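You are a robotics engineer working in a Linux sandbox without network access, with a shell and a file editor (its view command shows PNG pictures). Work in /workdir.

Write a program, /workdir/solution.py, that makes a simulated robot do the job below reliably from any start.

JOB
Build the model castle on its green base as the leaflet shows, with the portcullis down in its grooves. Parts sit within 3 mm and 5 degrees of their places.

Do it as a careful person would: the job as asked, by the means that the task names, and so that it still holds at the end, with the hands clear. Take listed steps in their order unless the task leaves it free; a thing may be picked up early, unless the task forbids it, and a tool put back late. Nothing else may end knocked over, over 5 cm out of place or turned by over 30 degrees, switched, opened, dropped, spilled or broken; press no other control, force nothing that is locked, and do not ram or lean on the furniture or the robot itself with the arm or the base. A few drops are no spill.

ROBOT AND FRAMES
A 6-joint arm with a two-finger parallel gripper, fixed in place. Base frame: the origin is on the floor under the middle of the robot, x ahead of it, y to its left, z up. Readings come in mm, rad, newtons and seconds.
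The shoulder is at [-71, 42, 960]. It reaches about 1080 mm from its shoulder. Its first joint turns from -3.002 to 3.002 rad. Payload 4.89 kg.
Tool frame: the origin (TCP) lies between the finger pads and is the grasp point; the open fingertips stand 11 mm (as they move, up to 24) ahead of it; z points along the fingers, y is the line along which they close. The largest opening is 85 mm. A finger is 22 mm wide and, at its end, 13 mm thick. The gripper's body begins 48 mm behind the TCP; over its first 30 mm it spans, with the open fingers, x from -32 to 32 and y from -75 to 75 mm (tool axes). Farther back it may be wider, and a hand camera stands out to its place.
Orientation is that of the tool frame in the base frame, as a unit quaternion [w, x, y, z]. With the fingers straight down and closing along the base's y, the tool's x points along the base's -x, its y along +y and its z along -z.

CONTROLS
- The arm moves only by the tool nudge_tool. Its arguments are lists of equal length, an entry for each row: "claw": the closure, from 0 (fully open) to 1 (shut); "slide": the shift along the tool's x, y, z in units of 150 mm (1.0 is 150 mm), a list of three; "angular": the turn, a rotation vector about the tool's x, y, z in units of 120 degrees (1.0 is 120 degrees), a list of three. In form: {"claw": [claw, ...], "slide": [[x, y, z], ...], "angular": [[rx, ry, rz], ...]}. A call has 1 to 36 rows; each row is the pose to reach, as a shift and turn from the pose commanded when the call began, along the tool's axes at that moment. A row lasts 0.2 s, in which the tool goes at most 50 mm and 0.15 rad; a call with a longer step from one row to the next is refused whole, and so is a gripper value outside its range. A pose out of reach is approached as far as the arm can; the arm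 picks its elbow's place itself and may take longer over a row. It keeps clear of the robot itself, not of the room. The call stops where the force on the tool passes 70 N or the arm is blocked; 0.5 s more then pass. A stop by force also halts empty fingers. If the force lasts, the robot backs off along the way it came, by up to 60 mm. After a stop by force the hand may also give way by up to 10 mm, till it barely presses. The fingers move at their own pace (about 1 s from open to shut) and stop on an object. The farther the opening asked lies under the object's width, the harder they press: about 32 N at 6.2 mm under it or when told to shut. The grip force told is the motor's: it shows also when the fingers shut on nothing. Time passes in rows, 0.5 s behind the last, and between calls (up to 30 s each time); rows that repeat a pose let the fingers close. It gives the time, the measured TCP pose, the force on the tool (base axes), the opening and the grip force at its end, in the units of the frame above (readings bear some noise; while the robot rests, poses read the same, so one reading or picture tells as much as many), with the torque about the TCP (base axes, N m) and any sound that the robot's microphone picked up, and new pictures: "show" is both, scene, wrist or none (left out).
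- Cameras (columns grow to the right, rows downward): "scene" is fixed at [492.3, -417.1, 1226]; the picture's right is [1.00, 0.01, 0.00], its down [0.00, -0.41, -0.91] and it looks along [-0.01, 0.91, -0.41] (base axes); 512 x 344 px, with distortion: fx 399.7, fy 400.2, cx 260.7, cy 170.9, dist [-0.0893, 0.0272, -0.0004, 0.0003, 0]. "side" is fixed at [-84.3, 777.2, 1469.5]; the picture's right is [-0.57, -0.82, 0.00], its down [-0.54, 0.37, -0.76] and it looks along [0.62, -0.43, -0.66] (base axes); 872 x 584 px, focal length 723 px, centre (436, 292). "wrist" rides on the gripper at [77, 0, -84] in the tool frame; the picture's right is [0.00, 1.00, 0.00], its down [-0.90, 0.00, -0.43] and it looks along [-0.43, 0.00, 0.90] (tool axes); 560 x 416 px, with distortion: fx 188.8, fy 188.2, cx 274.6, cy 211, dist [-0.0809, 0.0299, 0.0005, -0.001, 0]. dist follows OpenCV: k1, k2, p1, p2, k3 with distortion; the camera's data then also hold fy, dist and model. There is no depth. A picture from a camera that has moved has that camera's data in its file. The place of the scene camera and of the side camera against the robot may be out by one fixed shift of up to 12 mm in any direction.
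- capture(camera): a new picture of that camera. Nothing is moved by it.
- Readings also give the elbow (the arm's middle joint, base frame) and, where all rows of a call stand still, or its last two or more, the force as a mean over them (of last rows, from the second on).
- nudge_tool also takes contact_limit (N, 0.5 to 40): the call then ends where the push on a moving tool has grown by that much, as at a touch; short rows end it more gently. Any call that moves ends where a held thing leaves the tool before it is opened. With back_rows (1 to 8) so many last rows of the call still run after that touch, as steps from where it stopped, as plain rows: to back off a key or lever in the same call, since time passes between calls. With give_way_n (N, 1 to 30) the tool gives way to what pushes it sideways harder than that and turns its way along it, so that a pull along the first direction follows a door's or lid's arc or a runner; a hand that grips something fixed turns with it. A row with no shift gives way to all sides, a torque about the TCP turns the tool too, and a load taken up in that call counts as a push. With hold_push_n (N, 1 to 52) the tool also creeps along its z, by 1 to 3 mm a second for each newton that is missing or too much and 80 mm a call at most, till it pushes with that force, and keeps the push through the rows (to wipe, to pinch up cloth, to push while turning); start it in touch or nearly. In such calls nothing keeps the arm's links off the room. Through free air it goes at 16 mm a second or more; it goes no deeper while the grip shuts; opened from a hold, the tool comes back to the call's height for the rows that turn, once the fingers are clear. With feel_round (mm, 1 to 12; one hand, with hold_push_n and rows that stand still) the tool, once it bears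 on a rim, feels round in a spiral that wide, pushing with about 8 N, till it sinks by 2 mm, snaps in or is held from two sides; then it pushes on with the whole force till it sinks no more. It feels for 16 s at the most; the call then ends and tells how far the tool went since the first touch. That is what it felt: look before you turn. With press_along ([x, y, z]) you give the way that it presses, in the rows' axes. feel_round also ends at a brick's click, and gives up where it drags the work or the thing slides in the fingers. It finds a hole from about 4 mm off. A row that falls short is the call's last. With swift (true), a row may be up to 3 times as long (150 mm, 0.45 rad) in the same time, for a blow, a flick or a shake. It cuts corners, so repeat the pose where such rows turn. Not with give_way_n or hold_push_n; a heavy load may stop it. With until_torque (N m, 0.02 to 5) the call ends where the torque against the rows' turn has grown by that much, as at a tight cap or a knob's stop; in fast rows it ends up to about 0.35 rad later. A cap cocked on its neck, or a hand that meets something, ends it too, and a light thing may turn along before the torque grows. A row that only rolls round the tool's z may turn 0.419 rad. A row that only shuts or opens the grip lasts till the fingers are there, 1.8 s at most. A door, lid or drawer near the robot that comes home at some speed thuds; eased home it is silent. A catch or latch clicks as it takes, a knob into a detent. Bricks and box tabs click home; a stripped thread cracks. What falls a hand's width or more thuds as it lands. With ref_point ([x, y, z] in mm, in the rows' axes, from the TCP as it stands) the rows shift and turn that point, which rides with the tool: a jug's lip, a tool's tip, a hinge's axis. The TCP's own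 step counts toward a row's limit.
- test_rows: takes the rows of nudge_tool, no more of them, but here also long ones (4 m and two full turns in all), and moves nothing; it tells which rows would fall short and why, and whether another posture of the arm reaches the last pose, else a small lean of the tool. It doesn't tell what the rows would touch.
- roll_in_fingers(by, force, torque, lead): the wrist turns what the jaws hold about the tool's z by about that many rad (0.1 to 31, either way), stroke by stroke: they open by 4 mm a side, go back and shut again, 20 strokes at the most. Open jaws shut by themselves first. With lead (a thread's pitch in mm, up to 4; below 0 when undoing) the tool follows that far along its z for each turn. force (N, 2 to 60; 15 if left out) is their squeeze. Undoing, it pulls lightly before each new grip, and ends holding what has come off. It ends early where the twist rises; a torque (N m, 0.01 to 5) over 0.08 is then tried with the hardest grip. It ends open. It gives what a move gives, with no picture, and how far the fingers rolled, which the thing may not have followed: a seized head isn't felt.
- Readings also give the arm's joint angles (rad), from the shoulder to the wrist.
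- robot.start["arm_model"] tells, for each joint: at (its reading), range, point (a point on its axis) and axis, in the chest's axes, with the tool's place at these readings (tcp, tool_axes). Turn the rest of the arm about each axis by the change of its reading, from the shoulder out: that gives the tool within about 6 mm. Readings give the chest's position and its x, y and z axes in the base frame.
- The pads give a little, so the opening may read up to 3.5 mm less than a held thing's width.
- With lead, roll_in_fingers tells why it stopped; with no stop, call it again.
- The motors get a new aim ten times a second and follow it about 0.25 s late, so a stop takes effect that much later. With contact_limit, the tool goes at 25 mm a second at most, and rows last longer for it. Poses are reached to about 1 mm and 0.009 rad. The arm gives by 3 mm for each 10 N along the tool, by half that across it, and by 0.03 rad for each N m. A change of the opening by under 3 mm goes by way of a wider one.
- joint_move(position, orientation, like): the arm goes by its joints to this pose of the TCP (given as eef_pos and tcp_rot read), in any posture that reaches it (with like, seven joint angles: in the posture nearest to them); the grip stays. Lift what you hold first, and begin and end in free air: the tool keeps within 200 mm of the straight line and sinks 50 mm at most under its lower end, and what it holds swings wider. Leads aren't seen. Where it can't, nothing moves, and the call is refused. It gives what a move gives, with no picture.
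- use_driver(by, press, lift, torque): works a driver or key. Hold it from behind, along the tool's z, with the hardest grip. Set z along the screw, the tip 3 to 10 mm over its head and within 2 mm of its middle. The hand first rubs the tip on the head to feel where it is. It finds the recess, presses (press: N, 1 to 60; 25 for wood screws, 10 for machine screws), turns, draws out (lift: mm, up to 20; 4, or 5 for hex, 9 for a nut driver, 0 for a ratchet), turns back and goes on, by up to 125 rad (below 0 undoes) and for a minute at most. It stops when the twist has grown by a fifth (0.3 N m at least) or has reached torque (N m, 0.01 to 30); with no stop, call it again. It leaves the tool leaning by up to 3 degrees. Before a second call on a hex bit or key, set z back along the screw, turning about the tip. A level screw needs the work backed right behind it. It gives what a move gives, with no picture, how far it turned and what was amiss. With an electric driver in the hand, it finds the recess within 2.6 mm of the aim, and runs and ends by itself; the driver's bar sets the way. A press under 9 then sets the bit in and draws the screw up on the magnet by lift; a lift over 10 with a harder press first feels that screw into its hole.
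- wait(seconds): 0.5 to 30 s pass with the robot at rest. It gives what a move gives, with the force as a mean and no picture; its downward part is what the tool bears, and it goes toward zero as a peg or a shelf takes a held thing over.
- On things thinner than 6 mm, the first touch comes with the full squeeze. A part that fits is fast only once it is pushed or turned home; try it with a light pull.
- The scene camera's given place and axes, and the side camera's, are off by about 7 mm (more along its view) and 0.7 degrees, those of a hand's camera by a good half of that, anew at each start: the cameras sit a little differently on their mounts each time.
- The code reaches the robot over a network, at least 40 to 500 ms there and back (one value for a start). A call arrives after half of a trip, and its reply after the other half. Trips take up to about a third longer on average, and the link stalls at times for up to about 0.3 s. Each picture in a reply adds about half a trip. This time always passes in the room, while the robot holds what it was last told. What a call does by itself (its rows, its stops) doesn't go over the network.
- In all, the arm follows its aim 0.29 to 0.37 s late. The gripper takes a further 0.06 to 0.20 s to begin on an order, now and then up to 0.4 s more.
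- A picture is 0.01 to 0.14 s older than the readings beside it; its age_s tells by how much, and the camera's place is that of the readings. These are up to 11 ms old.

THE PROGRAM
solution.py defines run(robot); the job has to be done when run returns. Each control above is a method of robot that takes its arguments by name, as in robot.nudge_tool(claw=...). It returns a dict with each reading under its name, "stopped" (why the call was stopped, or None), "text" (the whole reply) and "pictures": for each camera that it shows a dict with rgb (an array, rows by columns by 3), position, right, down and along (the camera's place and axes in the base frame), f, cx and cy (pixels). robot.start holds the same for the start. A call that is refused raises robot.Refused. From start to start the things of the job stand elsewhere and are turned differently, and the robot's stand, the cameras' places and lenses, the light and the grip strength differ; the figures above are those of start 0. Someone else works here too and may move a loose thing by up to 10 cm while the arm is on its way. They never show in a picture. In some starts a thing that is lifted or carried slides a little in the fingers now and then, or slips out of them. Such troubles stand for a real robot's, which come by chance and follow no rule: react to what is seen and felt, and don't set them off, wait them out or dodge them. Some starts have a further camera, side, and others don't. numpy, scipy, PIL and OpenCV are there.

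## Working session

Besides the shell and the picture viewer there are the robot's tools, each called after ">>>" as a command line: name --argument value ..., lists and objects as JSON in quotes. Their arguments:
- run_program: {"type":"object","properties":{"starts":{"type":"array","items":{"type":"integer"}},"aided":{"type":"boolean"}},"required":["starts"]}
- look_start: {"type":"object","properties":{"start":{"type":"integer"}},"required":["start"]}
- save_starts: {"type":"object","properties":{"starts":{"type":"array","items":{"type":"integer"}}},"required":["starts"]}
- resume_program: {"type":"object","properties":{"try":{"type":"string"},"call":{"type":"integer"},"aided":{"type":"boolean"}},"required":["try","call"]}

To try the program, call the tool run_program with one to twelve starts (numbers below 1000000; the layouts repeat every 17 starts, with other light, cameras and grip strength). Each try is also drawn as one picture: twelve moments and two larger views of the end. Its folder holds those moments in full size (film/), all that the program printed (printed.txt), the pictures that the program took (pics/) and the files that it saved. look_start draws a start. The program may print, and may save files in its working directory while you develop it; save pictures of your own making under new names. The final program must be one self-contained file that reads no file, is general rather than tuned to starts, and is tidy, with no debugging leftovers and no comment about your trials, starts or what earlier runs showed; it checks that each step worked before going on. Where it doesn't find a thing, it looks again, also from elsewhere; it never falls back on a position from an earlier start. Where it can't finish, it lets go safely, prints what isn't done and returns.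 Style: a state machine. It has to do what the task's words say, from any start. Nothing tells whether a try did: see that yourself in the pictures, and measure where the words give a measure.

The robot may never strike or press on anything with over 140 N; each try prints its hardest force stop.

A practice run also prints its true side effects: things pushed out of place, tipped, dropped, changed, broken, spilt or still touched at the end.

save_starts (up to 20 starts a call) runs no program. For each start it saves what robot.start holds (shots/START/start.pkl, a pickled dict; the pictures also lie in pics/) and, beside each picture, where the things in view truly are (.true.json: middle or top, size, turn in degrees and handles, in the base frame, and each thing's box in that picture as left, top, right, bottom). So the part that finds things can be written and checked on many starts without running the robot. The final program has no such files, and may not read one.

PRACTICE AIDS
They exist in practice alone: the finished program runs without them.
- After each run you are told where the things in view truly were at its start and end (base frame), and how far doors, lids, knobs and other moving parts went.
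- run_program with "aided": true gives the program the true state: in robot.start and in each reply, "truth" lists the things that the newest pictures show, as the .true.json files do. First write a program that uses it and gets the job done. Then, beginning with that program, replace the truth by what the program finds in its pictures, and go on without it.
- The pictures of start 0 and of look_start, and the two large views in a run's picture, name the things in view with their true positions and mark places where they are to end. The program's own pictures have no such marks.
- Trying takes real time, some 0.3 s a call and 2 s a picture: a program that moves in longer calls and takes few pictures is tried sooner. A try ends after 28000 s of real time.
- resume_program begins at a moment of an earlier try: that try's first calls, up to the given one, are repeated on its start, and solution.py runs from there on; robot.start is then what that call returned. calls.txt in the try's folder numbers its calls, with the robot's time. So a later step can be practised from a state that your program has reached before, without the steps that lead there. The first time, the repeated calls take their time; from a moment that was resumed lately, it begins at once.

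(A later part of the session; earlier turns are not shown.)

```bash
cd /workdir/dev; cat src/70_job.py
```

```text
# ---------------------------------------------------------------- the job

class State(Enum):
    LOCATE = "find the base"
    CALIBRATE = "calibrate the hand camera on the base"
    SURVEY = "find the parts"
    PLAN = "choose the next part"
    SEARCH = "find a missing part"
    APPROACH = "go to the part"
    GRASP = "pick the part up"
    LIFT = "lift the part"
    CARRY = "carry the part to its place"
    SEAT = "seat the part"
    RELEASE = "let go of the part"
    SET_DOWN = "set the part down for a new grip"
    INSPECT = "check the castle"
    GIVE_UP = "give up"
    DONE = "done"


TOUCH = 4.5  # the growth of force that ends a guarded move
MAX_VISITS = 12  # of one state for one part
# Views of the base for calibration: where in its frame, and the hand's yaw, pitch and roll in degrees.
CALIBRATION_VIEWS = [((0, -20, 110), 60, 20, 0), ((-20, -20, 125), 30, 0, 0), ((-20, 20, 110), -30, 0, 0),
                     ((0, 0, 110), -90, 0, 22), ((0, 30, 125), -90, 0, 0), ((0, 0, 110), -90, 0, -22),
                     ((20, 20, 110), -150, 0, 0), ((20, -20, 125), 150, 0, 0)]
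# Views of the table: where in the base's frame, and the hand's yaw.
SURVEY_VIEWS = [((x, 0, 170), 180) for x in range(390, -400, -85)] + [((x, 190, 170), 0) for x in range(-500, 280, 85)]
# Views of the castle: where in the base's frame, and how far the hand is turned from facing away from the robot.
CHECK_VIEWS = [((-40, 20, 0), -120), ((-30, -40, 0), -40), ((0, -70, 0), 0), ((30, -40, 0), 40), ((40, 20, 0), 120)]


def facing_out(place, height, turn=0.0):
    """The tool's pose over a place, with its camera looking away from the robot but for turn."""
    return within_reach(downward(place + UP * height, math.atan2(*(FIRST_AXIS - place)[1::-1]) + turn))


def over(part, tool, opening, margin):
    """The tool's pose, raised till the hand is this far over the part."""
    return shifted(tool, UP * (part.top + margin - apply(tool, hand_skin(opening))[:, 2].min()))


def survey_poses(frame, shift=(0, 0, 0)):
    """The tool's poses for looking over the whole table round the frame of the base."""
    tools = (downward(apply(frame, np.add(place, shift)), heading(frame) + yaw * DEG) for place, yaw in SURVEY_VIEWS)
    return list(filter(reachable, map(within_reach, tools)))


class Builder:
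    """The state machine: each state is a method that does its step, checks it, and returns the next state."""

    def __init__(self, robot):
        self.robot, self.arm = robot, Arm(robot)
        self.camera = Camera(self.arm)
        self.visits, self.trouble = Counter(), None
        self.base = self.scene = self.slot = self.errand = self.load = None
        self.place = self.turn = None  # the stance at the slot, and which of its like turns the part has there
        self.sought = None  # a part that is to be looked for where it was last

    def run(self):
        state = State.LOCATE
        while state is not State.DONE:
            log(f"[{self.robot.n}] {self.arm.reply['time']:.0f}s", state.name, self.slot and self.slot.shape.name, state=self)
            self.visits[state, self.slot] += 1
            if self.visits[state, self.slot] > MAX_VISITS and state is not State.PLAN:
                state = self.fail(f"I could not {state.value}")
            try:
                state = getattr(self, state.name.lower())()
            except (self.robot.Refused, ValueError) as error:
                log(traceback.format_exc())
                state = State.DONE if state is State.GIVE_UP else self.fail(f"I could not {state.value} ({error})")
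        self.report()

    def report(self):
        slots = self.scene.slots if self.scene else castle_plan()
        left = ", ".join(slot.shape.name for slot in slots if not slot.part) or "the last check"
        print(f"Stopped, since {self.trouble}. Not done: {left}." if self.trouble else "The castle is built.")

    def fail(self, trouble):
        self.trouble = trouble
        return State.GIVE_UP

    def attempt(self, state):
        """How often this state has been entered for the present part before."""
        return self.visits[state, self.slot] - 1

    # -------- getting about

    def travel(self, goal):
        """Goes up, over everything, and to the goal or above it; returns a picture from where it got to."""
        arm, span = self.arm, max(self.arm.opening, FULL_OPENING * (1 - self.arm.claw))
        tips = [(0, y, tip_ahead(span)) for y in np.linspace(-span / 2, span / 2, 7)]
        body = np.vstack([hand_skin(round(span))[::2], tips])
        if self.load:
            body = np.vstack([body, apply(self.load.in_hand, self.load.shape.skin[::3])])
            way, options = plan_way(self.scene, arm.pose, goal, body, 22, 25, inland=80), {"contact_limit": TOUCH}
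        else:
            way, options = plan_way(self.scene, arm.pose, goal, body, 88, 16), {}
        climb = way[0][2, 3] - arm.pose[2, 3]
        if climb > 4 and not arm.move(shifted(arm.pose, UP * min(70, climb)), way[0], stride=25, **options):
            return self.camera.look()
        return self.camera.look(*way[1:], stride=32, **options)

    def rise(self, height):
        return self.arm.move(within_reach(shifted(self.arm.pose, UP * height)), stride=20)

    def let_go(self, opening):
        """Opens the fingers and draws them up clear of the part, which it returns."""
        arm, part, self.load = self.arm, self.load.part, None
        arm.set_opening(opening)
        arm.move(over(part, arm.pose, opening, 6), stride=14)
        return part

    # -------- finding out where things are

    def locate(self):
        """Finds the base in the fixed cameras' pictures and then from above, else by sweeping the hand camera."""
        names = [name for name in self.robot.start["pictures"] if name != "wrist"]
        fixed = [View(self.robot.capture(camera=name)["pictures"][name]) for name in names]
        guess, _ = find_base(fixed, (450, 150, TABLE_GUESS), 600, 5)
        sweep = [FIRST_AXIS * LEVEL + 520 * bearing(a * DEG) + UP * TABLE_GUESS for a in range(60, -61, -24)]
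        for place, height in [(guess[:3, 3], 260)] + [(place, 330) for place in sweep]:
            self.arm.move(shifted(self.arm.pose, UP * max(0, TABLE_GUESS + height - self.arm.pose[2, 3])))
            found, match = find_base([self.camera.look(facing_out(place, height))], place, 150, 2.5)
            log("  base", found[:3, 3].round(), round(heading(found) / DEG), round(match, 2))
            if match > 0.72:
                self.base = Thing(BASE, found)
                return State.CALIBRATE
        return State.LOCATE

    def calibrate(self):
        """Pictures the base from several sides, which gives the camera's mount and the base's exact pose."""
        base, views = self.base, []
        self.camera.mount = self.camera.nominal
        for place, yaw, pitch, roll in CALIBRATION_VIEWS:
            lean = pose(axes=rotation(np.array([roll, pitch, 0]) * DEG))
            tool = downward(apply(base.pose, place), heading(base.pose) + yaw * DEG) @ lean
            if reachable(tool):
                views.append(self.camera.look(tool))
        likeness = calibrate(self.camera, views, base)
        agreement = best_fit(base, [base.pose, base.pose @ upright(0, 0, 0, math.pi)], views, widths=(3, 2.5, 1.5, 0.9))
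        log("  calibrated", round(likeness, 2), round(agreement, 2), base.pose[:3, 3].round(1), round(heading(base.pose) / DEG, 1))
        if likeness < 0.82 or agreement < 0.7:
            return State.LOCATE
        self.camera.learn_colours(views, base)
        self.scene = Scene(base)
        return State.SURVEY

    def survey(self):
        """Looks over the table, and maps the leaflets, the parts and all else that stands there."""
        scene = self.scene
        views = [self.camera.look(tool) for tool in survey_poses(scene.frame)]
        scan = Scan(scene.chart, views)
        scene.fixed += scan.leaflets()
        scene.find_standing(scan)
        scene.map_the_rest(views)
        log("  survey", len(scene.fixed), len(scene.loose), truth=self)
        return State.PLAN

    def search(self):
        """Looks for missing parts: round the place where one went missing, then over the whole table."""
        scene, attempt, sought, self.sought = self.scene, self.attempt(State.SEARCH), self.sought, None
        self.arm.set_opening(FULL_OPENING)
        if sought:
            middle = np.r_[sought.middle[:2], scene.table]
            chart = scene.chart_around(middle, 220, 2.0)
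            tools = [facing_out(middle + 55 * bearing(72 * DEG * k), 160, 50 * DEG * (k - 2)) for k in range(5)]
        else:
            chart, tools = scene.chart, survey_poses(scene.frame, (-40 * (attempt % 2), 35 * (attempt % 3 - 1), 0))
        views = [self.travel(tool) for tool in tools if reachable(tool)]
        scene.review(Scan(chart, views), sought)
        log("  search", [(s.name, scene.missing(s)) for s in FINDING_ORDER if scene.missing(s)], truth=self)
        return State.SEARCH if sought and any(map(scene.missing, FINDING_ORDER)) else State.PLAN

    # -------- building

    def plan(self):
        """Takes the next open slot of the leaflet, and chooses a part and a grip for it."""
        scene = self.scene
        self.slot = next((slot for slot in scene.slots if not slot.part), None)
        if not self.slot:
            return State.INSPECT
        parts = [part for part in scene.loose if part.shape is self.slot.shape]
        if not parts or self.sought:
            return State.SEARCH
        self.errand = plan_errand(scene, parts, self.slot)
        log("  errand", apply(inverse(scene.base.pose), self.errand.part.pose[:3, 3]).round(), "cost", round(self.errand.cost, 1), "open", self.errand.pick.opening, "lean", round(180 - tilt(self.errand.pick.tool) / DEG), "NOTE detour" * (self.errand.rest is not None))
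        if self.errand.cost < math.inf:
            return State.APPROACH
        if self.visits[State.SEARCH, self.slot] < 2:
            return self.lose(parts[0])
        self.errand = plan_clearing(scene, parts[0])
        log("  NOTE clearing", self.errand and self.errand.part.shape.name)
        return State.APPROACH if self.errand else self.fail(f"I cannot get hold of the {self.slot.shape.name}")

    def lose(self, part):
        """Notes that a part is not where it was thought to be."""
        self.scene.loose = [other for other in self.scene.loose if other is not part]
        self.sought, self.load = part, None
        return State.SEARCH

    def follow(self, view):
        """Refits the part that is being fetched, and the grip on it, to a new view; returns whether it is there."""
        part, pick, views = self.errand.part, self.errand.pick, self.errand.views
        before, others = part.pose, self.scene.others(part)
        views.append(view)
        agreement = best_fit(part, [before], views, others, freedom=ON_TABLE / 4)
        log("  follow", round(agreement, 2), round(gap(before, part.pose), 1), round(angle_between(before, part.pose) / DEG, 1), "col", round(colour_match(part, [view], others), 2), "bare", round(bare_share(part, [view], others), 2))
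        pick.tool = part.pose @ inverse(before) @ pick.tool
        return gap(before, part.pose) < 5 and agreement > 0.5 + 0.6 * bare_share(part, [view], others)

    def approach(self):
        """Goes over the part, and checks that it and its neighbours are still there."""
        self.arm.claw = claw_for(self.errand.pick.opening)
        view = self.travel(self.errand.pick.tool)
        moved = self.scene.moved([view])
        if moved:
            return self.lose(moved[0])
        return State.GRASP if self.follow(view) else self.lose(self.errand.part)

    def grasp(self):
        """Comes down round the part, looks again, and closes the fingers; their opening has to match the part."""
        arm, part, pick = self.arm, self.errand.part, self.errand.pick
        arm.settle(shifted(pick.tool, UP * min(70, arm.pose[2, 3] - pick.tool[2, 3])), within=2.5)
        ready = (arm.settle(over(part, pick.tool, pick.opening, 5), 1.5, contact_limit=TOUCH)
                 and arm.move(shifted(pick.tool, UP * 1.5), contact_limit=TOUCH)
                 and self.follow(self.camera.look())
                 and arm.settle(pick.tool, 0.7, contact_limit=TOUCH))
        if not ready:
            log("  no grasp", arm.stopped, arm.miss(pick.tool).round(1))
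            if arm.stopped:
                self.scene.blocked.append(pick.tool)
            self.rise(70)
            return self.lose(part)
        arm.set_opening(0)
        log("  closed", arm.opening, self.errand.width, arm.miss(pick.tool).round(1), arm.force)
        if abs(arm.opening + 1 - self.errand.width) > 3.5:
            arm.set_opening(pick.opening)
            self.rise(70)
            return self.lose(part)
        view, miss, sideways = self.camera.look(), arm.miss(pick.tool), pick.tool[:3, 0]
        centred = shifted(pick.tool, -sideways * (sideways @ miss) - UP * miss[2])
        part.pose = view.tool @ inverse(centred) @ part.pose
        fit(part, [view], self.scene.others(part), ON_TABLE / 25, widths=NARROW)
        self.scene.loose.remove(part)
        self.load = Load(arm, part, view)
        return State.LIFT

    def check_load(self, view):
        """The state that has to follow if the held part has dropped or slid, else None."""
        if self.load.is_gone:
            log("  dropped", self.load.shape.name, (self.load.part.middle - self.errand.part.middle).round())
            return self.lose(self.load.part)
        return None if self.load.track(view, self.scene.things) else State.SET_DOWN

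    def lift(self):
        """Raises the part a little, and checks that it has come along."""
        view = self.camera.look(shifted(self.arm.pose, UP * 20), contact_limit=TOUCH)
        return self.check_load(view) or (State.CARRY if self.errand.rest is None else State.SET_DOWN)

    def look_at_castle(self, views):
        """Refits the castle to the views, and returns whether it is about where it was."""
        scene, load = self.scene, [self.load.part] if self.load else []
        before = scene.base.pose
        agreement = scene.refit_castle(views, load, freedom=ON_TABLE / 5)
        log("  castle", round(agreement, 2), (scene.base.pose - before)[:2, 3].round(1), round(wrap(heading(scene.base.pose) - heading(before)) / DEG, 1))
        if agreement < 0.5:
            scene.move_castle(find_base(views, before[:3, 3], 130, 2)[0])
            scene.refit_castle(views, load, widths=(3, 2.5, 1.5, 0.9))
        return gap(before, scene.base.pose) < 4

    def tool_at(self, height, aside=0.0):
        """The tool's pose that has the held part this high over its seat, and aside by a share of the slot's via."""
        shift = UP * height + self.scene.base.pose[:3, :3] @ self.slot.via * aside
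        return shifted(self.scene.place_of(self.slot), shift) @ self.turn @ self.load.grip.tool

    def carry(self):
        """Takes the part over its place, and checks on the part and the castle."""
        scene, slot, load = self.scene, self.slot, self.load
        place, via = scene.place_of(slot), scene.base.pose[:3, :3] @ slot.via
        self.place = Room(scene, place[:3, 3]).best_stance(place, slot.shape, load.grip, via)
        if self.place.cost == math.inf:
            log("  NOTE no room")
            return State.SET_DOWN
        self.turn = inverse(place) @ self.place.tool @ load.in_hand
        goal = self.tool_at(slot.depth + 30, 1)
        view = self.travel(goal)
        if mishap := self.check_load(view):
            return mishap
        if gap(view.tool, within_reach(goal)) > 15:
            log("  NOTE carry stopped", gap(view.tool, goal))
            self.rise(20)
            return State.CARRY
        return State.SEAT if self.look_at_castle([view]) else State.CARRY

    def seat(self):
        """Brings the part just over its peg, looks again, and tries there and in a ring round it till it sinks in."""
        arm, load, depth, attempt = self.arm, self.load, self.slot.depth, self.attempt(State.SEAT)
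        arm.settle(self.tool_at(-arm.miss(self.tool_at(0), load.foot)[2], 1), 1.5, load.foot)
        clear = (arm.move(self.tool_at(depth + 9, 1), contact_limit=TOUCH)
                 and arm.settle(self.tool_at(depth + 7, 0.5), 1.2, load.foot, contact_limit=TOUCH))
        log("  NOTE blocked" * (not clear), quiet=clear)
        view = self.camera.look()
        if mishap := self.check_load(view):
            return mishap
        if self.look_at_castle([view]) and clear \
                and arm.settle(self.tool_at(depth + 7), 1.2, load.foot, contact_limit=TOUCH):
            ring = [(2.5 if attempt % 2 else 1.3) * bearing(a * DEG) for a in (0, 120, 240, 60, 180, 300)]
            for aim in [np.zeros(3), *ring]:
                arm.settle(shifted(self.tool_at(depth + 1.8), aim), 0.45, load.foot, contact_limit=TOUCH)
                log("  over", (-arm.miss(self.tool_at(0), load.foot) @ self.scene.base.pose[:3, :3]).round(1), arm.stopped and "STOP")
                is_home = self.press()
                if load.is_gone:
                    return self.lose(load.part)
                if is_home:
                    return State.RELEASE
        self.rise(25)
        return State.SET_DOWN if attempt % 2 else State.CARRY

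    def press(self):
        """Lowers the part till it is home, easing it where it binds; returns whether it got there."""
        arm, slot, foot, binds = self.arm, self.slot, self.load.foot, 0
        while binds < 5:
            miss = arm.miss(self.tool_at(-3), foot)
            aside = 0.12 * arm.force * LEVEL if binds else 0.5 * miss * LEVEL * (miss[2] > 3 - slot.depth)
            step, limit = aside + UP * max(miss[2], -12), TOUCH + binds
            free = arm.move(shifted(arm.pose, step), stride=4, contact_limit=limit) and arm.force[2] < limit
            *off, height = -arm.miss(self.tool_at(0), foot)
            log("  press", (-arm.miss(self.tool_at(0), foot) @ self.scene.base.pose[:3, :3]).round(1), (arm.force @ self.scene.base.pose[:3, :3]).round(1), "free" if free else "stop")
            if not free and height > slot.depth - 1.2:
                return False
            if math.hypot(*off) > 4.5:
                break
            if height < (0.5 if free else slot.slack if binds else 1.2):
                return True
            binds += not free
        arm.move(shifted(arm.pose, UP * (slot.depth + 2 - height)), stride=5)
        return False

    def release(self):
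        """Lets go, and measures the part from two sides."""
        arm, scene, slot = self.arm, self.scene, self.slot
        slot.part = self.let_go(self.place.opening)
        slot.part.pose = scene.place_of(slot) @ self.turn
        views = [self.camera.look(shifted(arm.pose, UP * 25), stride=25)]
        aside = arm.pose[:3, 1] * math.copysign(1, arm.pose[:3, 1] @ (slot.part.middle - scene.base.pose[:3, 3]))
        views.append(self.travel(shifted(arm.pose, 50 * aside - 65 * unit(arm.pose[:3, 0] * LEVEL))))
        self.look_at_castle(views)
        log(" ", truth=self)
        return State.PLAN if scene.is_seated(slot, views) else State.INSPECT

    def set_down(self):
        """Puts the held part on the table, or back in its holder, and has it found again there."""
        arm, load, rest = self.arm, self.load, self.errand.rest
        stance, place = plan_set_down(self.scene, load, np.eye(4) if rest is None else rest, urgent=rest is None)
        if stance.cost == math.inf:
            return self.fail(f"there is no room to set the {load.shape.name} down")
        log("  set down at", apply(inverse(self.scene.base.pose), stance.tool[:3, 3]).round(), round(stance.cost, 1))
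        if gap(load.part.pose, place) > 8 or angle_between(arm.pose, stance.tool) > 25 * DEG:
            view = self.travel(stance.tool)
            if self.check_load(view) is State.SEARCH:
                return State.SEARCH
        goal = place @ load.grip.tool
        arm.settle(shifted(goal, UP * max(-arm.miss(goal)[2], 3)), 1.0, contact_limit=TOUCH)
        touched = not arm.move(shifted(goal, -UP * 16), stride=6, contact_limit=TOUCH)
        log("  set down", touched, arm.miss(goal).round(1))
        if load.is_gone:
            return self.lose(load.part)
        if not touched or arm.miss(goal)[2] < -18:
            self.rise(25)
            return State.SET_DOWN
        self.sought = self.let_go(stance.opening)
        self.sought.pose = place
        self.scene.loose.append(self.sought)
        return State.SEARCH

    def inspect(self):
        """Measures the castle from all round. A part that is not in its place counts as loose again."""
        scene = self.scene
        self.arm.set_opening(FULL_OPENING)
        views = [self.travel(facing_out(apply(scene.base.pose, place), 175, turn * DEG))
                 for place, turn in CHECK_VIEWS]
        self.look_at_castle(views)
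        for slot in scene.uncovered():
            if not scene.is_seated(slot, views):
                scene.loose.append(slot.part)
                self.sought, slot.part = slot.part, None
        if not all(slot.part for slot in scene.slots):
            return State.PLAN
        self.arm.move(facing_out(scene.base.pose[:3, 3], 300))
        return State.DONE

    def give_up(self):
        """Puts a held part down, lets go and backs off."""
        if self.load:
            self.set_down()
        if self.load:
            height = self.load.part.bottom - self.scene.table
            self.arm.move(shifted(self.arm.pose, -UP * (height + 2)), contact_limit=TOUCH)
            self.let_go(min(FULL_OPENING, round(self.load.width + 12)))
        self.rise(max(0, TABLE_GUESS + 280 - self.arm.pose[2, 3]))
        return State.DONE


def run(robot):
    Builder(robot).run()
```

```bash
cd /workdir; python3 -c "import solution; print('ok')"; grep -n "log(\|traceback\|truth\|open(" solution.py; wc solution.py; python3 -m pyflakes solution.py 2>&1 | head; awk 'length>120' solution.py | head; cat dev/dev_log.py; cat dev/stress4.py; cat dev/t66.py; cat dev/t73.py
```

```text
ok
387:        red, green, blue = np.log(np.asarray(picture["rgb"], np.float32) + 12).transpose(2, 0, 1)
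  2085  13519 107139 solution.py
python3.13: No module named pyflakes
import pickle, traceback, time as _time
np.set_printoptions(suppress=True, linewidth=200)
_OUT=[]
def truth_errors(job):
    tr=job.robot.truth; out=[]; sc=job.scene
    if not tr: return ''
    for t in tr:
        c=np.array(t['centre']); things=[p for p in sc.things if p.shape.name.split()[-1] in t['name'] and p.shape not in (ROOF,)]
        if not things: continue
        p=min(things,key=lambda p:np.linalg.norm(p.middle-c)); d=(c-p.middle)@sc.base.pose[:3,:3]
        if np.linalg.norm(d)>2.2 or t.get('tilt',0)>3: out.append(f"{t['name']} {d.round()} tilt {t.get('tilt')}")
    return 'TRUTH '+'; '.join(out) if out else ''
_SNAP=[]
def snap(job,name):
    sc,cam=job.scene,job.camera; T=lambda t:t and (t.shape.name,t.pose.copy())
    d=dict(n=job.robot.n,state=name,mount=cam.mount,white=cam.white,bare=cam.bare,held=job.load and job.load.in_hand)
    if sc:
        d.update(origin=sc.chart.origin,base=sc.base.pose,built=[T(s.part) for s in sc.slots],loose=[T(t) for t in sc.loose],fixed=[T(t) for t in sc.fixed],
                 slot=job.slot and sc.slots.index(job.slot),part=job.errand and T(job.errand.part),pick=job.errand and job.errand.pick.tool,width=job.errand and job.errand.width)
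        if name=='PLAN' and not any('clutter' in x for x in _SNAP): d.update(clutter=sc.clutter.astype(np.uint8),top=sc.table_top.copy())
    _SNAP.append(d)
def log(*a, quiet=False, state=None, truth=None):
    if not _OUT: _OUT.extend([open('out.txt','w'),open('all.txt','w')])
    if state is not None: snap(state,a[1])
    if truth is not None: a=a+(truth_errors(truth),)
    for f in _OUT[quiet:]: print(*a, file=f, flush=True)
class Spy:
    def __init__(s, robot):
        s.r=robot; s.start=robot.start; s.Refused=robot.Refused; s.n=0; s.truth=robot.start.get('truth'); s.calls=[('start',{},s.strip(robot.start))]
    def strip(s,r):
        r=dict(r); r['pictures']={k:{a:b for a,b in v.items() if a!='rgb'} for k,v in (r.get('pictures') or {}).items()}; return r
    def __getattr__(s, name):
        def call(**kw):
            r=getattr(s.r,name)(**kw); s.n+=1; s.calls.append((name,kw,s.strip(r)))
            if r.get('truth'): s.truth=r['truth']
            return r
        return call
def run(robot):
    spy=Spy(robot); t0=_time.process_time()
    try: Builder(spy).run()
    except Exception: log(traceback.format_exc())
    finally:
        log('cpu',round(_time.process_time()-t0),'calls',spy.n); pickle.dump((spy.calls,_SNAP),open('calls.pkl','wb'))
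import random
_B=Builder
class Builder(_B):
    """practice only: lets parts fall on the way, and skips a slot that fails"""
    P=0.3
    def travel(self,goal):
        if not hasattr(self,'rng'): self.rng=random.Random(int(abs(self.base.pose[0,3])*1000)); self.seen=set()
        arm=self.arm
        if self.load and self.slot not in self.seen and self.visits[State.CARRY,self.slot]:
            self.seen.add(self.slot)
            if self.rng.random()<(0.7 if self.slot.shape is PORTCULLIS else self.P):
                body=np.vstack([hand_skin(round(arm.opening))[::2],apply(self.load.in_hand,self.load.shape.skin[::3])])
                way=plan_way(self.scene,arm.pose,goal,body,22,25,inland=80)
                L=np.cumsum([np.linalg.norm(a[:3,3]-b[:3,3]) for a,b in zip([arm.pose]+way,way)])
                k=min(int(np.searchsorted(L,self.rng.uniform(20,175))),len(way)-1)
                arm.move(*way[:k+1],stride=32,contact_limit=TOUCH)
                p=self.load.part; log('  STRESS drop',p.shape.name,'from',apply(inverse(self.base.pose),p.pose[:3,3]).round())
                arm.claw=claw_for(arm.opening+8); step=self.rng.choice([0,4,8])*unit(np.array([self.rng.gauss(0,1),self.rng.gauss(0,1),0]))
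                arm.send([shifted(arm.pose,step*i) for i in (1,2,3)]); arm.set_opening(0)
                return self.camera.look()
        return _B.travel(self,goal)
    def search(self):
        nxt=_B.search(self)
        for p in self.scene.loose:
            if tilt(p.pose)>.2 or p.corners[:,2].min()>self.scene.table+5: log('  STRESS lying',p.shape.name,p.pose[2,:3].round(1),apply(inverse(self.base.pose),p.middle).round())
        return nxt
    def run(self):
        state = State.LOCATE
        while state is not State.DONE:
            log(f"[{self.robot.n}] {self.arm.reply['time']:.0f}s", state.name, self.slot and self.slot.shape.name, state=self)
            self.visits[state, self.slot] += 1
            if self.visits[state, self.slot] > (7 if state is State.SEARCH else MAX_VISITS) and state is not State.PLAN:
                state = self.fail(f"I could not {state.value}")
            if state is State.GIVE_UP and self.slot:
                log('  STRESS FAIL',self.slot.shape.name,self.trouble)
                if self.load: self.set_down()
                if not self.load:
                    gone=[self.slot]
                    for s in self.scene.slots:
                        if any(o in gone for o in s.on): gone.append(s)
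                    for s in gone: s.part=Thing(s.shape,upright(0,-2000,0)); s.skipped=True
                    self.sought=None; state=State.PLAN; continue
            if state is State.INSPECT and not self.slot: return
            state = getattr(self, state.name.lower())()
ONBASE=15

_missing=Scene.missing
Scene.missing=lambda s,shape:max(0,_missing(s,shape))
from rp import *
def redo(name,n):
    """repeat the review of the SEARCH that began at call n"""
    R=Run(name); i=[k for k,x in enumerate(R.snaps) if x['n']==n and x['state']=='SEARCH'][0]; x=R.snaps[i]; end=R.snaps[i+1]['n']
    R.snap=lambda n:x
    S=R.scene(n); V=[R.view(k) for k in R.pics if n<k<=end]; S.holder=next((t for t in S.fixed if t.shape is HOLDER),None)
    for sl in S.slots:
        if sl.part and sl.part.pose[1,3]<-1500: sl.part=None
    if len(V)<8:
        mid=np.mean([v.tool[:3,3] for v in V],0); mid[2]=S.table; chart=S.chart_around(mid,220,2)
    else: chart=S.chart
    sought=S.loose[-1] if R.snaps[i-1]['state']=='SET_DOWN' else None
    before=list(S.loose); t0=time.time(); print('==',name,n,len(V),'sought',sought and sought.shape.name)
    S.review(Scan(chart,V),sought)
    tr=[c[2]['truth'] for c in R.calls[:end+1] if c[2].get('truth')]
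    for t in S.loose:
        if t not in before:
            s=''
            T=[u for u in (tr[-1] if tr else []) if t.shape.name.split()[-1] in u['name']]
            if T: u=min(T,key=lambda u:np.linalg.norm(u['centre']-t.middle)); s=f"truth off {(u['centre']-t.middle).round()} tilt {u.get('tilt')}"
            print('   ->',t.shape.name,apply(inverse(S.base.pose),t.middle).round(),'tilt',round(tilt(t.pose)/DEG),s)
    print('   missing',[s.name for s in FINDING_ORDER if S.missing(s)],round(time.time()-t0),'s',flush=True)
    return R,S,V
if __name__=='__main__':
    for a in sys.argv[1:]:
        r,s,n=a.split(':'); redo(f'{r}_start{s}',int(n))
from rp import *
def crops(name,n,place,count=3,size=130,z=3.1,end=None):
    R=Run(name); S=R.scene(n); p=apply(S.base.pose,place)
    end=end or [x['n'] for x in R.snaps if x['n']>n][0]
    V=[R.view(k) for k in R.pics if n<k<=end]; V=[v for v in V if v.shows(v.project(p[None]))[0]]
    V.sort(key=lambda v:np.linalg.norm(v.eye-p))
    return [cv2.putText(cv2.resize(cv2.getRectSubPix(v.rgb[...,::-1].copy(),(size,size),tuple(map(float,v.project(p)))),None,fx=z,fy=z,interpolation=cv2.INTER_CUBIC),f'{name[-3:]}:{v.n}',(5,20),0,.6,(0,255,255),2) for v in V[:count]]
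def truth_of(name,n,nm):
    R=Run(name); S=R.scene(n); tr=[c[2]['truth'] for c in R.calls if c[2].get('truth')][-1]
    return [apply(inverse(S.base.pose),t['centre']) for t in tr if nm in t['name'] and t.get('tilt',0)>8]
if __name__=='__main__':
    ims=[]
    for s,n,nm in((217,272,'long'),(218,476,'pier'),(223,381,'pier')):
        p=truth_of(f'025_start{s}',n,nm); print(s,p); ims+=crops(f'025_start{s}',n,p[0])
    sheet(ims,3)
```

```bash
cd /workdir/dev; cat rp.py; cat dbg.py; ls /workdir; ls /workdir/tries 2>/dev/null | tail -30; df -h /workdir | tail -1
```

```text
from dbg import *
import lib,sys,os
from PIL import Image
lib._OUT.extend([sys.stdout,open('/tmp/allx.txt','w')])
SH={x.name:x for x in vars(lib).values() if isinstance(x,Shape)}
class Run:
    def __init__(s,name):
        s.dir=sorted(glob.glob(f'/workdir/runs/{name}'))[-1];d=pickle.load(open(s.dir+'/calls.pkl','rb'))
        s.calls,s.snaps=d if isinstance(d,tuple) else (d,[])
        s.files={};k=0;fs=sorted(glob.glob(s.dir+'/pics/*_wrist.png'),key=lambda f:int(f.split('/')[-1].split('_')[0]))
        s.pics=[i for i,c in enumerate(s.calls) if 'wrist' in c[2]['pictures']]
        assert len(fs)==len(s.pics),(len(fs),len(s.pics))
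        s.files=dict(zip(s.pics,fs));s.cam=mkcam(s.reply(0))
        if s.snaps: x=s.snaps[-1];s.cam.mount,s.cam.white,s.cam.bare=x['mount'],x['white'],x['bare']
    def reply(s,n):
        r=dict(s.calls[n][2])
        if n in s.files: r['pictures']={'wrist':dict(r['pictures']['wrist'],rgb=np.array(Image.open(s.files[n]).convert('RGB')))}
        return r
    def view(s,n):
        n=max(i for i in s.pics if i<=n);r=s.reply(n);v=s.cam.view(r);v.rgb=r['pictures']['wrist']['rgb'];v.n=n;return v
    def snap(s,n): return [x for x in s.snaps if x['n']<=n][-1]
    def scene(s,n):
        x=s.snap(n);T=lambda t:t and Thing(SH[t[0]],t[1].copy())
        S=Scene(Thing(BASE,x['origin']@upright(520,180,0)));S.base.pose=x['base'].copy()
        for sl,t in zip(S.slots,x['built']): sl.part=T(t)
        S.loose=[T(t) for t in x['loose']];S.fixed=[T(t) for t in x['fixed']]
        c=[y for y in s.snaps if 'clutter' in y]
        if c: S.clutter,S.table_top=c[0]['clutter'].astype(np.float32),c[0]['top']
        S.part=T(x['part']);S.held=x['held'];S.slot=x['slot'] is not None and S.slots[x['slot']]
        S.loose=[S.part if S.part and np.allclose(t.pose,S.part.pose) else t for t in S.loose]
        return S
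    def show(s,ns,cols=3,z=1):
        sheet([cv2.putText(cv2.resize(s.view(n).rgb[...,::-1].copy(),None,fx=z,fy=z,interpolation=cv2.INTER_CUBIC),str(s.view(n).n),(5,20),0,.7,(0,255,255),2) for n in ns],cols)
from lib import *
import pickle,glob,json,time
class FakeRobot:
    def __init__(s,start): s.start=start
def mkcam(start): return Camera(Arm(FakeRobot(start)))
def overlay(view,things,others=(),half=50,z=4,at=None,gamma=.75):
    u,v=view.project(things[0].middle if at is None else at)
    M=np.array([[z,0,-(u-half)*z],[0,z,-(v-half)*z]])
    rgb=view.rgb if hasattr(view,'rgb') else tones2rgb(view.tones)
    im=cv2.warpAffine(rgb[...,::-1].copy(),M,(int(2*half*z),int(2*half*z)),flags=cv2.INTER_CUBIC)
    im=(255*(im/255.)**gamma).astype(np.uint8)
    for t in things:
        p=edge_profiles(t,view,[o for o in list(others)+list(things) if o is not t])[0]
        for q in view.project(p)@M[:,:2].T+M[:,2]: cv2.circle(im,tuple(np.round(q*4).astype(int).tolist()),4,(255,0,255),-1,cv2.LINE_AA,2)
    return im
def tones2rgb(t):
    g=t[...,0]-t[...,1]/7.5+t[...,2]/6
    return np.clip(np.exp(np.dstack([g+t[...,1]/2.5,g,g-t[...,2]/2]))-12,0,255).astype(np.uint8)
def sheet(ims,n,out='/workdir/v/a.png'):
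    ims=list(ims)
    while len(ims)%n: ims.append(ims[0]*0)
    cv2.imwrite(out,np.vstack([np.hstack(ims[i:i+n]) for i in range(0,len(ims),n)]))
def load(s,run='009'):
    import os
    L=pickle.load(open(f'/workdir/runs/{run}_start{s}/log.pkl','rb'));cam=mkcam(L[0][1]);f=f'/workdir/dev/c_{run}_{s}.pkl'
    def mk(r): v=cam.view(r);v.rgb=r['pictures']['wrist']['rgb'];return v
    if not os.path.exists(f):
        V=[mk(r) for t,r in L if t=='cal'];tr=L[0][1]['truth'][0]
        b=Thing(BASE,upright(*tr['centre'][:2],740,tr['yaw']*DEG));calibrate(cam,V,b);fit(b,V);pickle.dump((cam.mount,b.pose),open(f,'wb'))
    cam.mount,p=pickle.load(open(f,'rb'))
    cam.learn_colours([mk(r) for t,r in L if t=='cal'],Thing(BASE,p))
    return L,cam,Thing(BASE,p),[mk(r) for t,r in L if t=='sur'],[mk(r) for t,r in L if t in('cal','high')]
dev
pics
runs
shots
solution.py
start0
v
/dev/vda        252G  5.0G   77G   7% /
```

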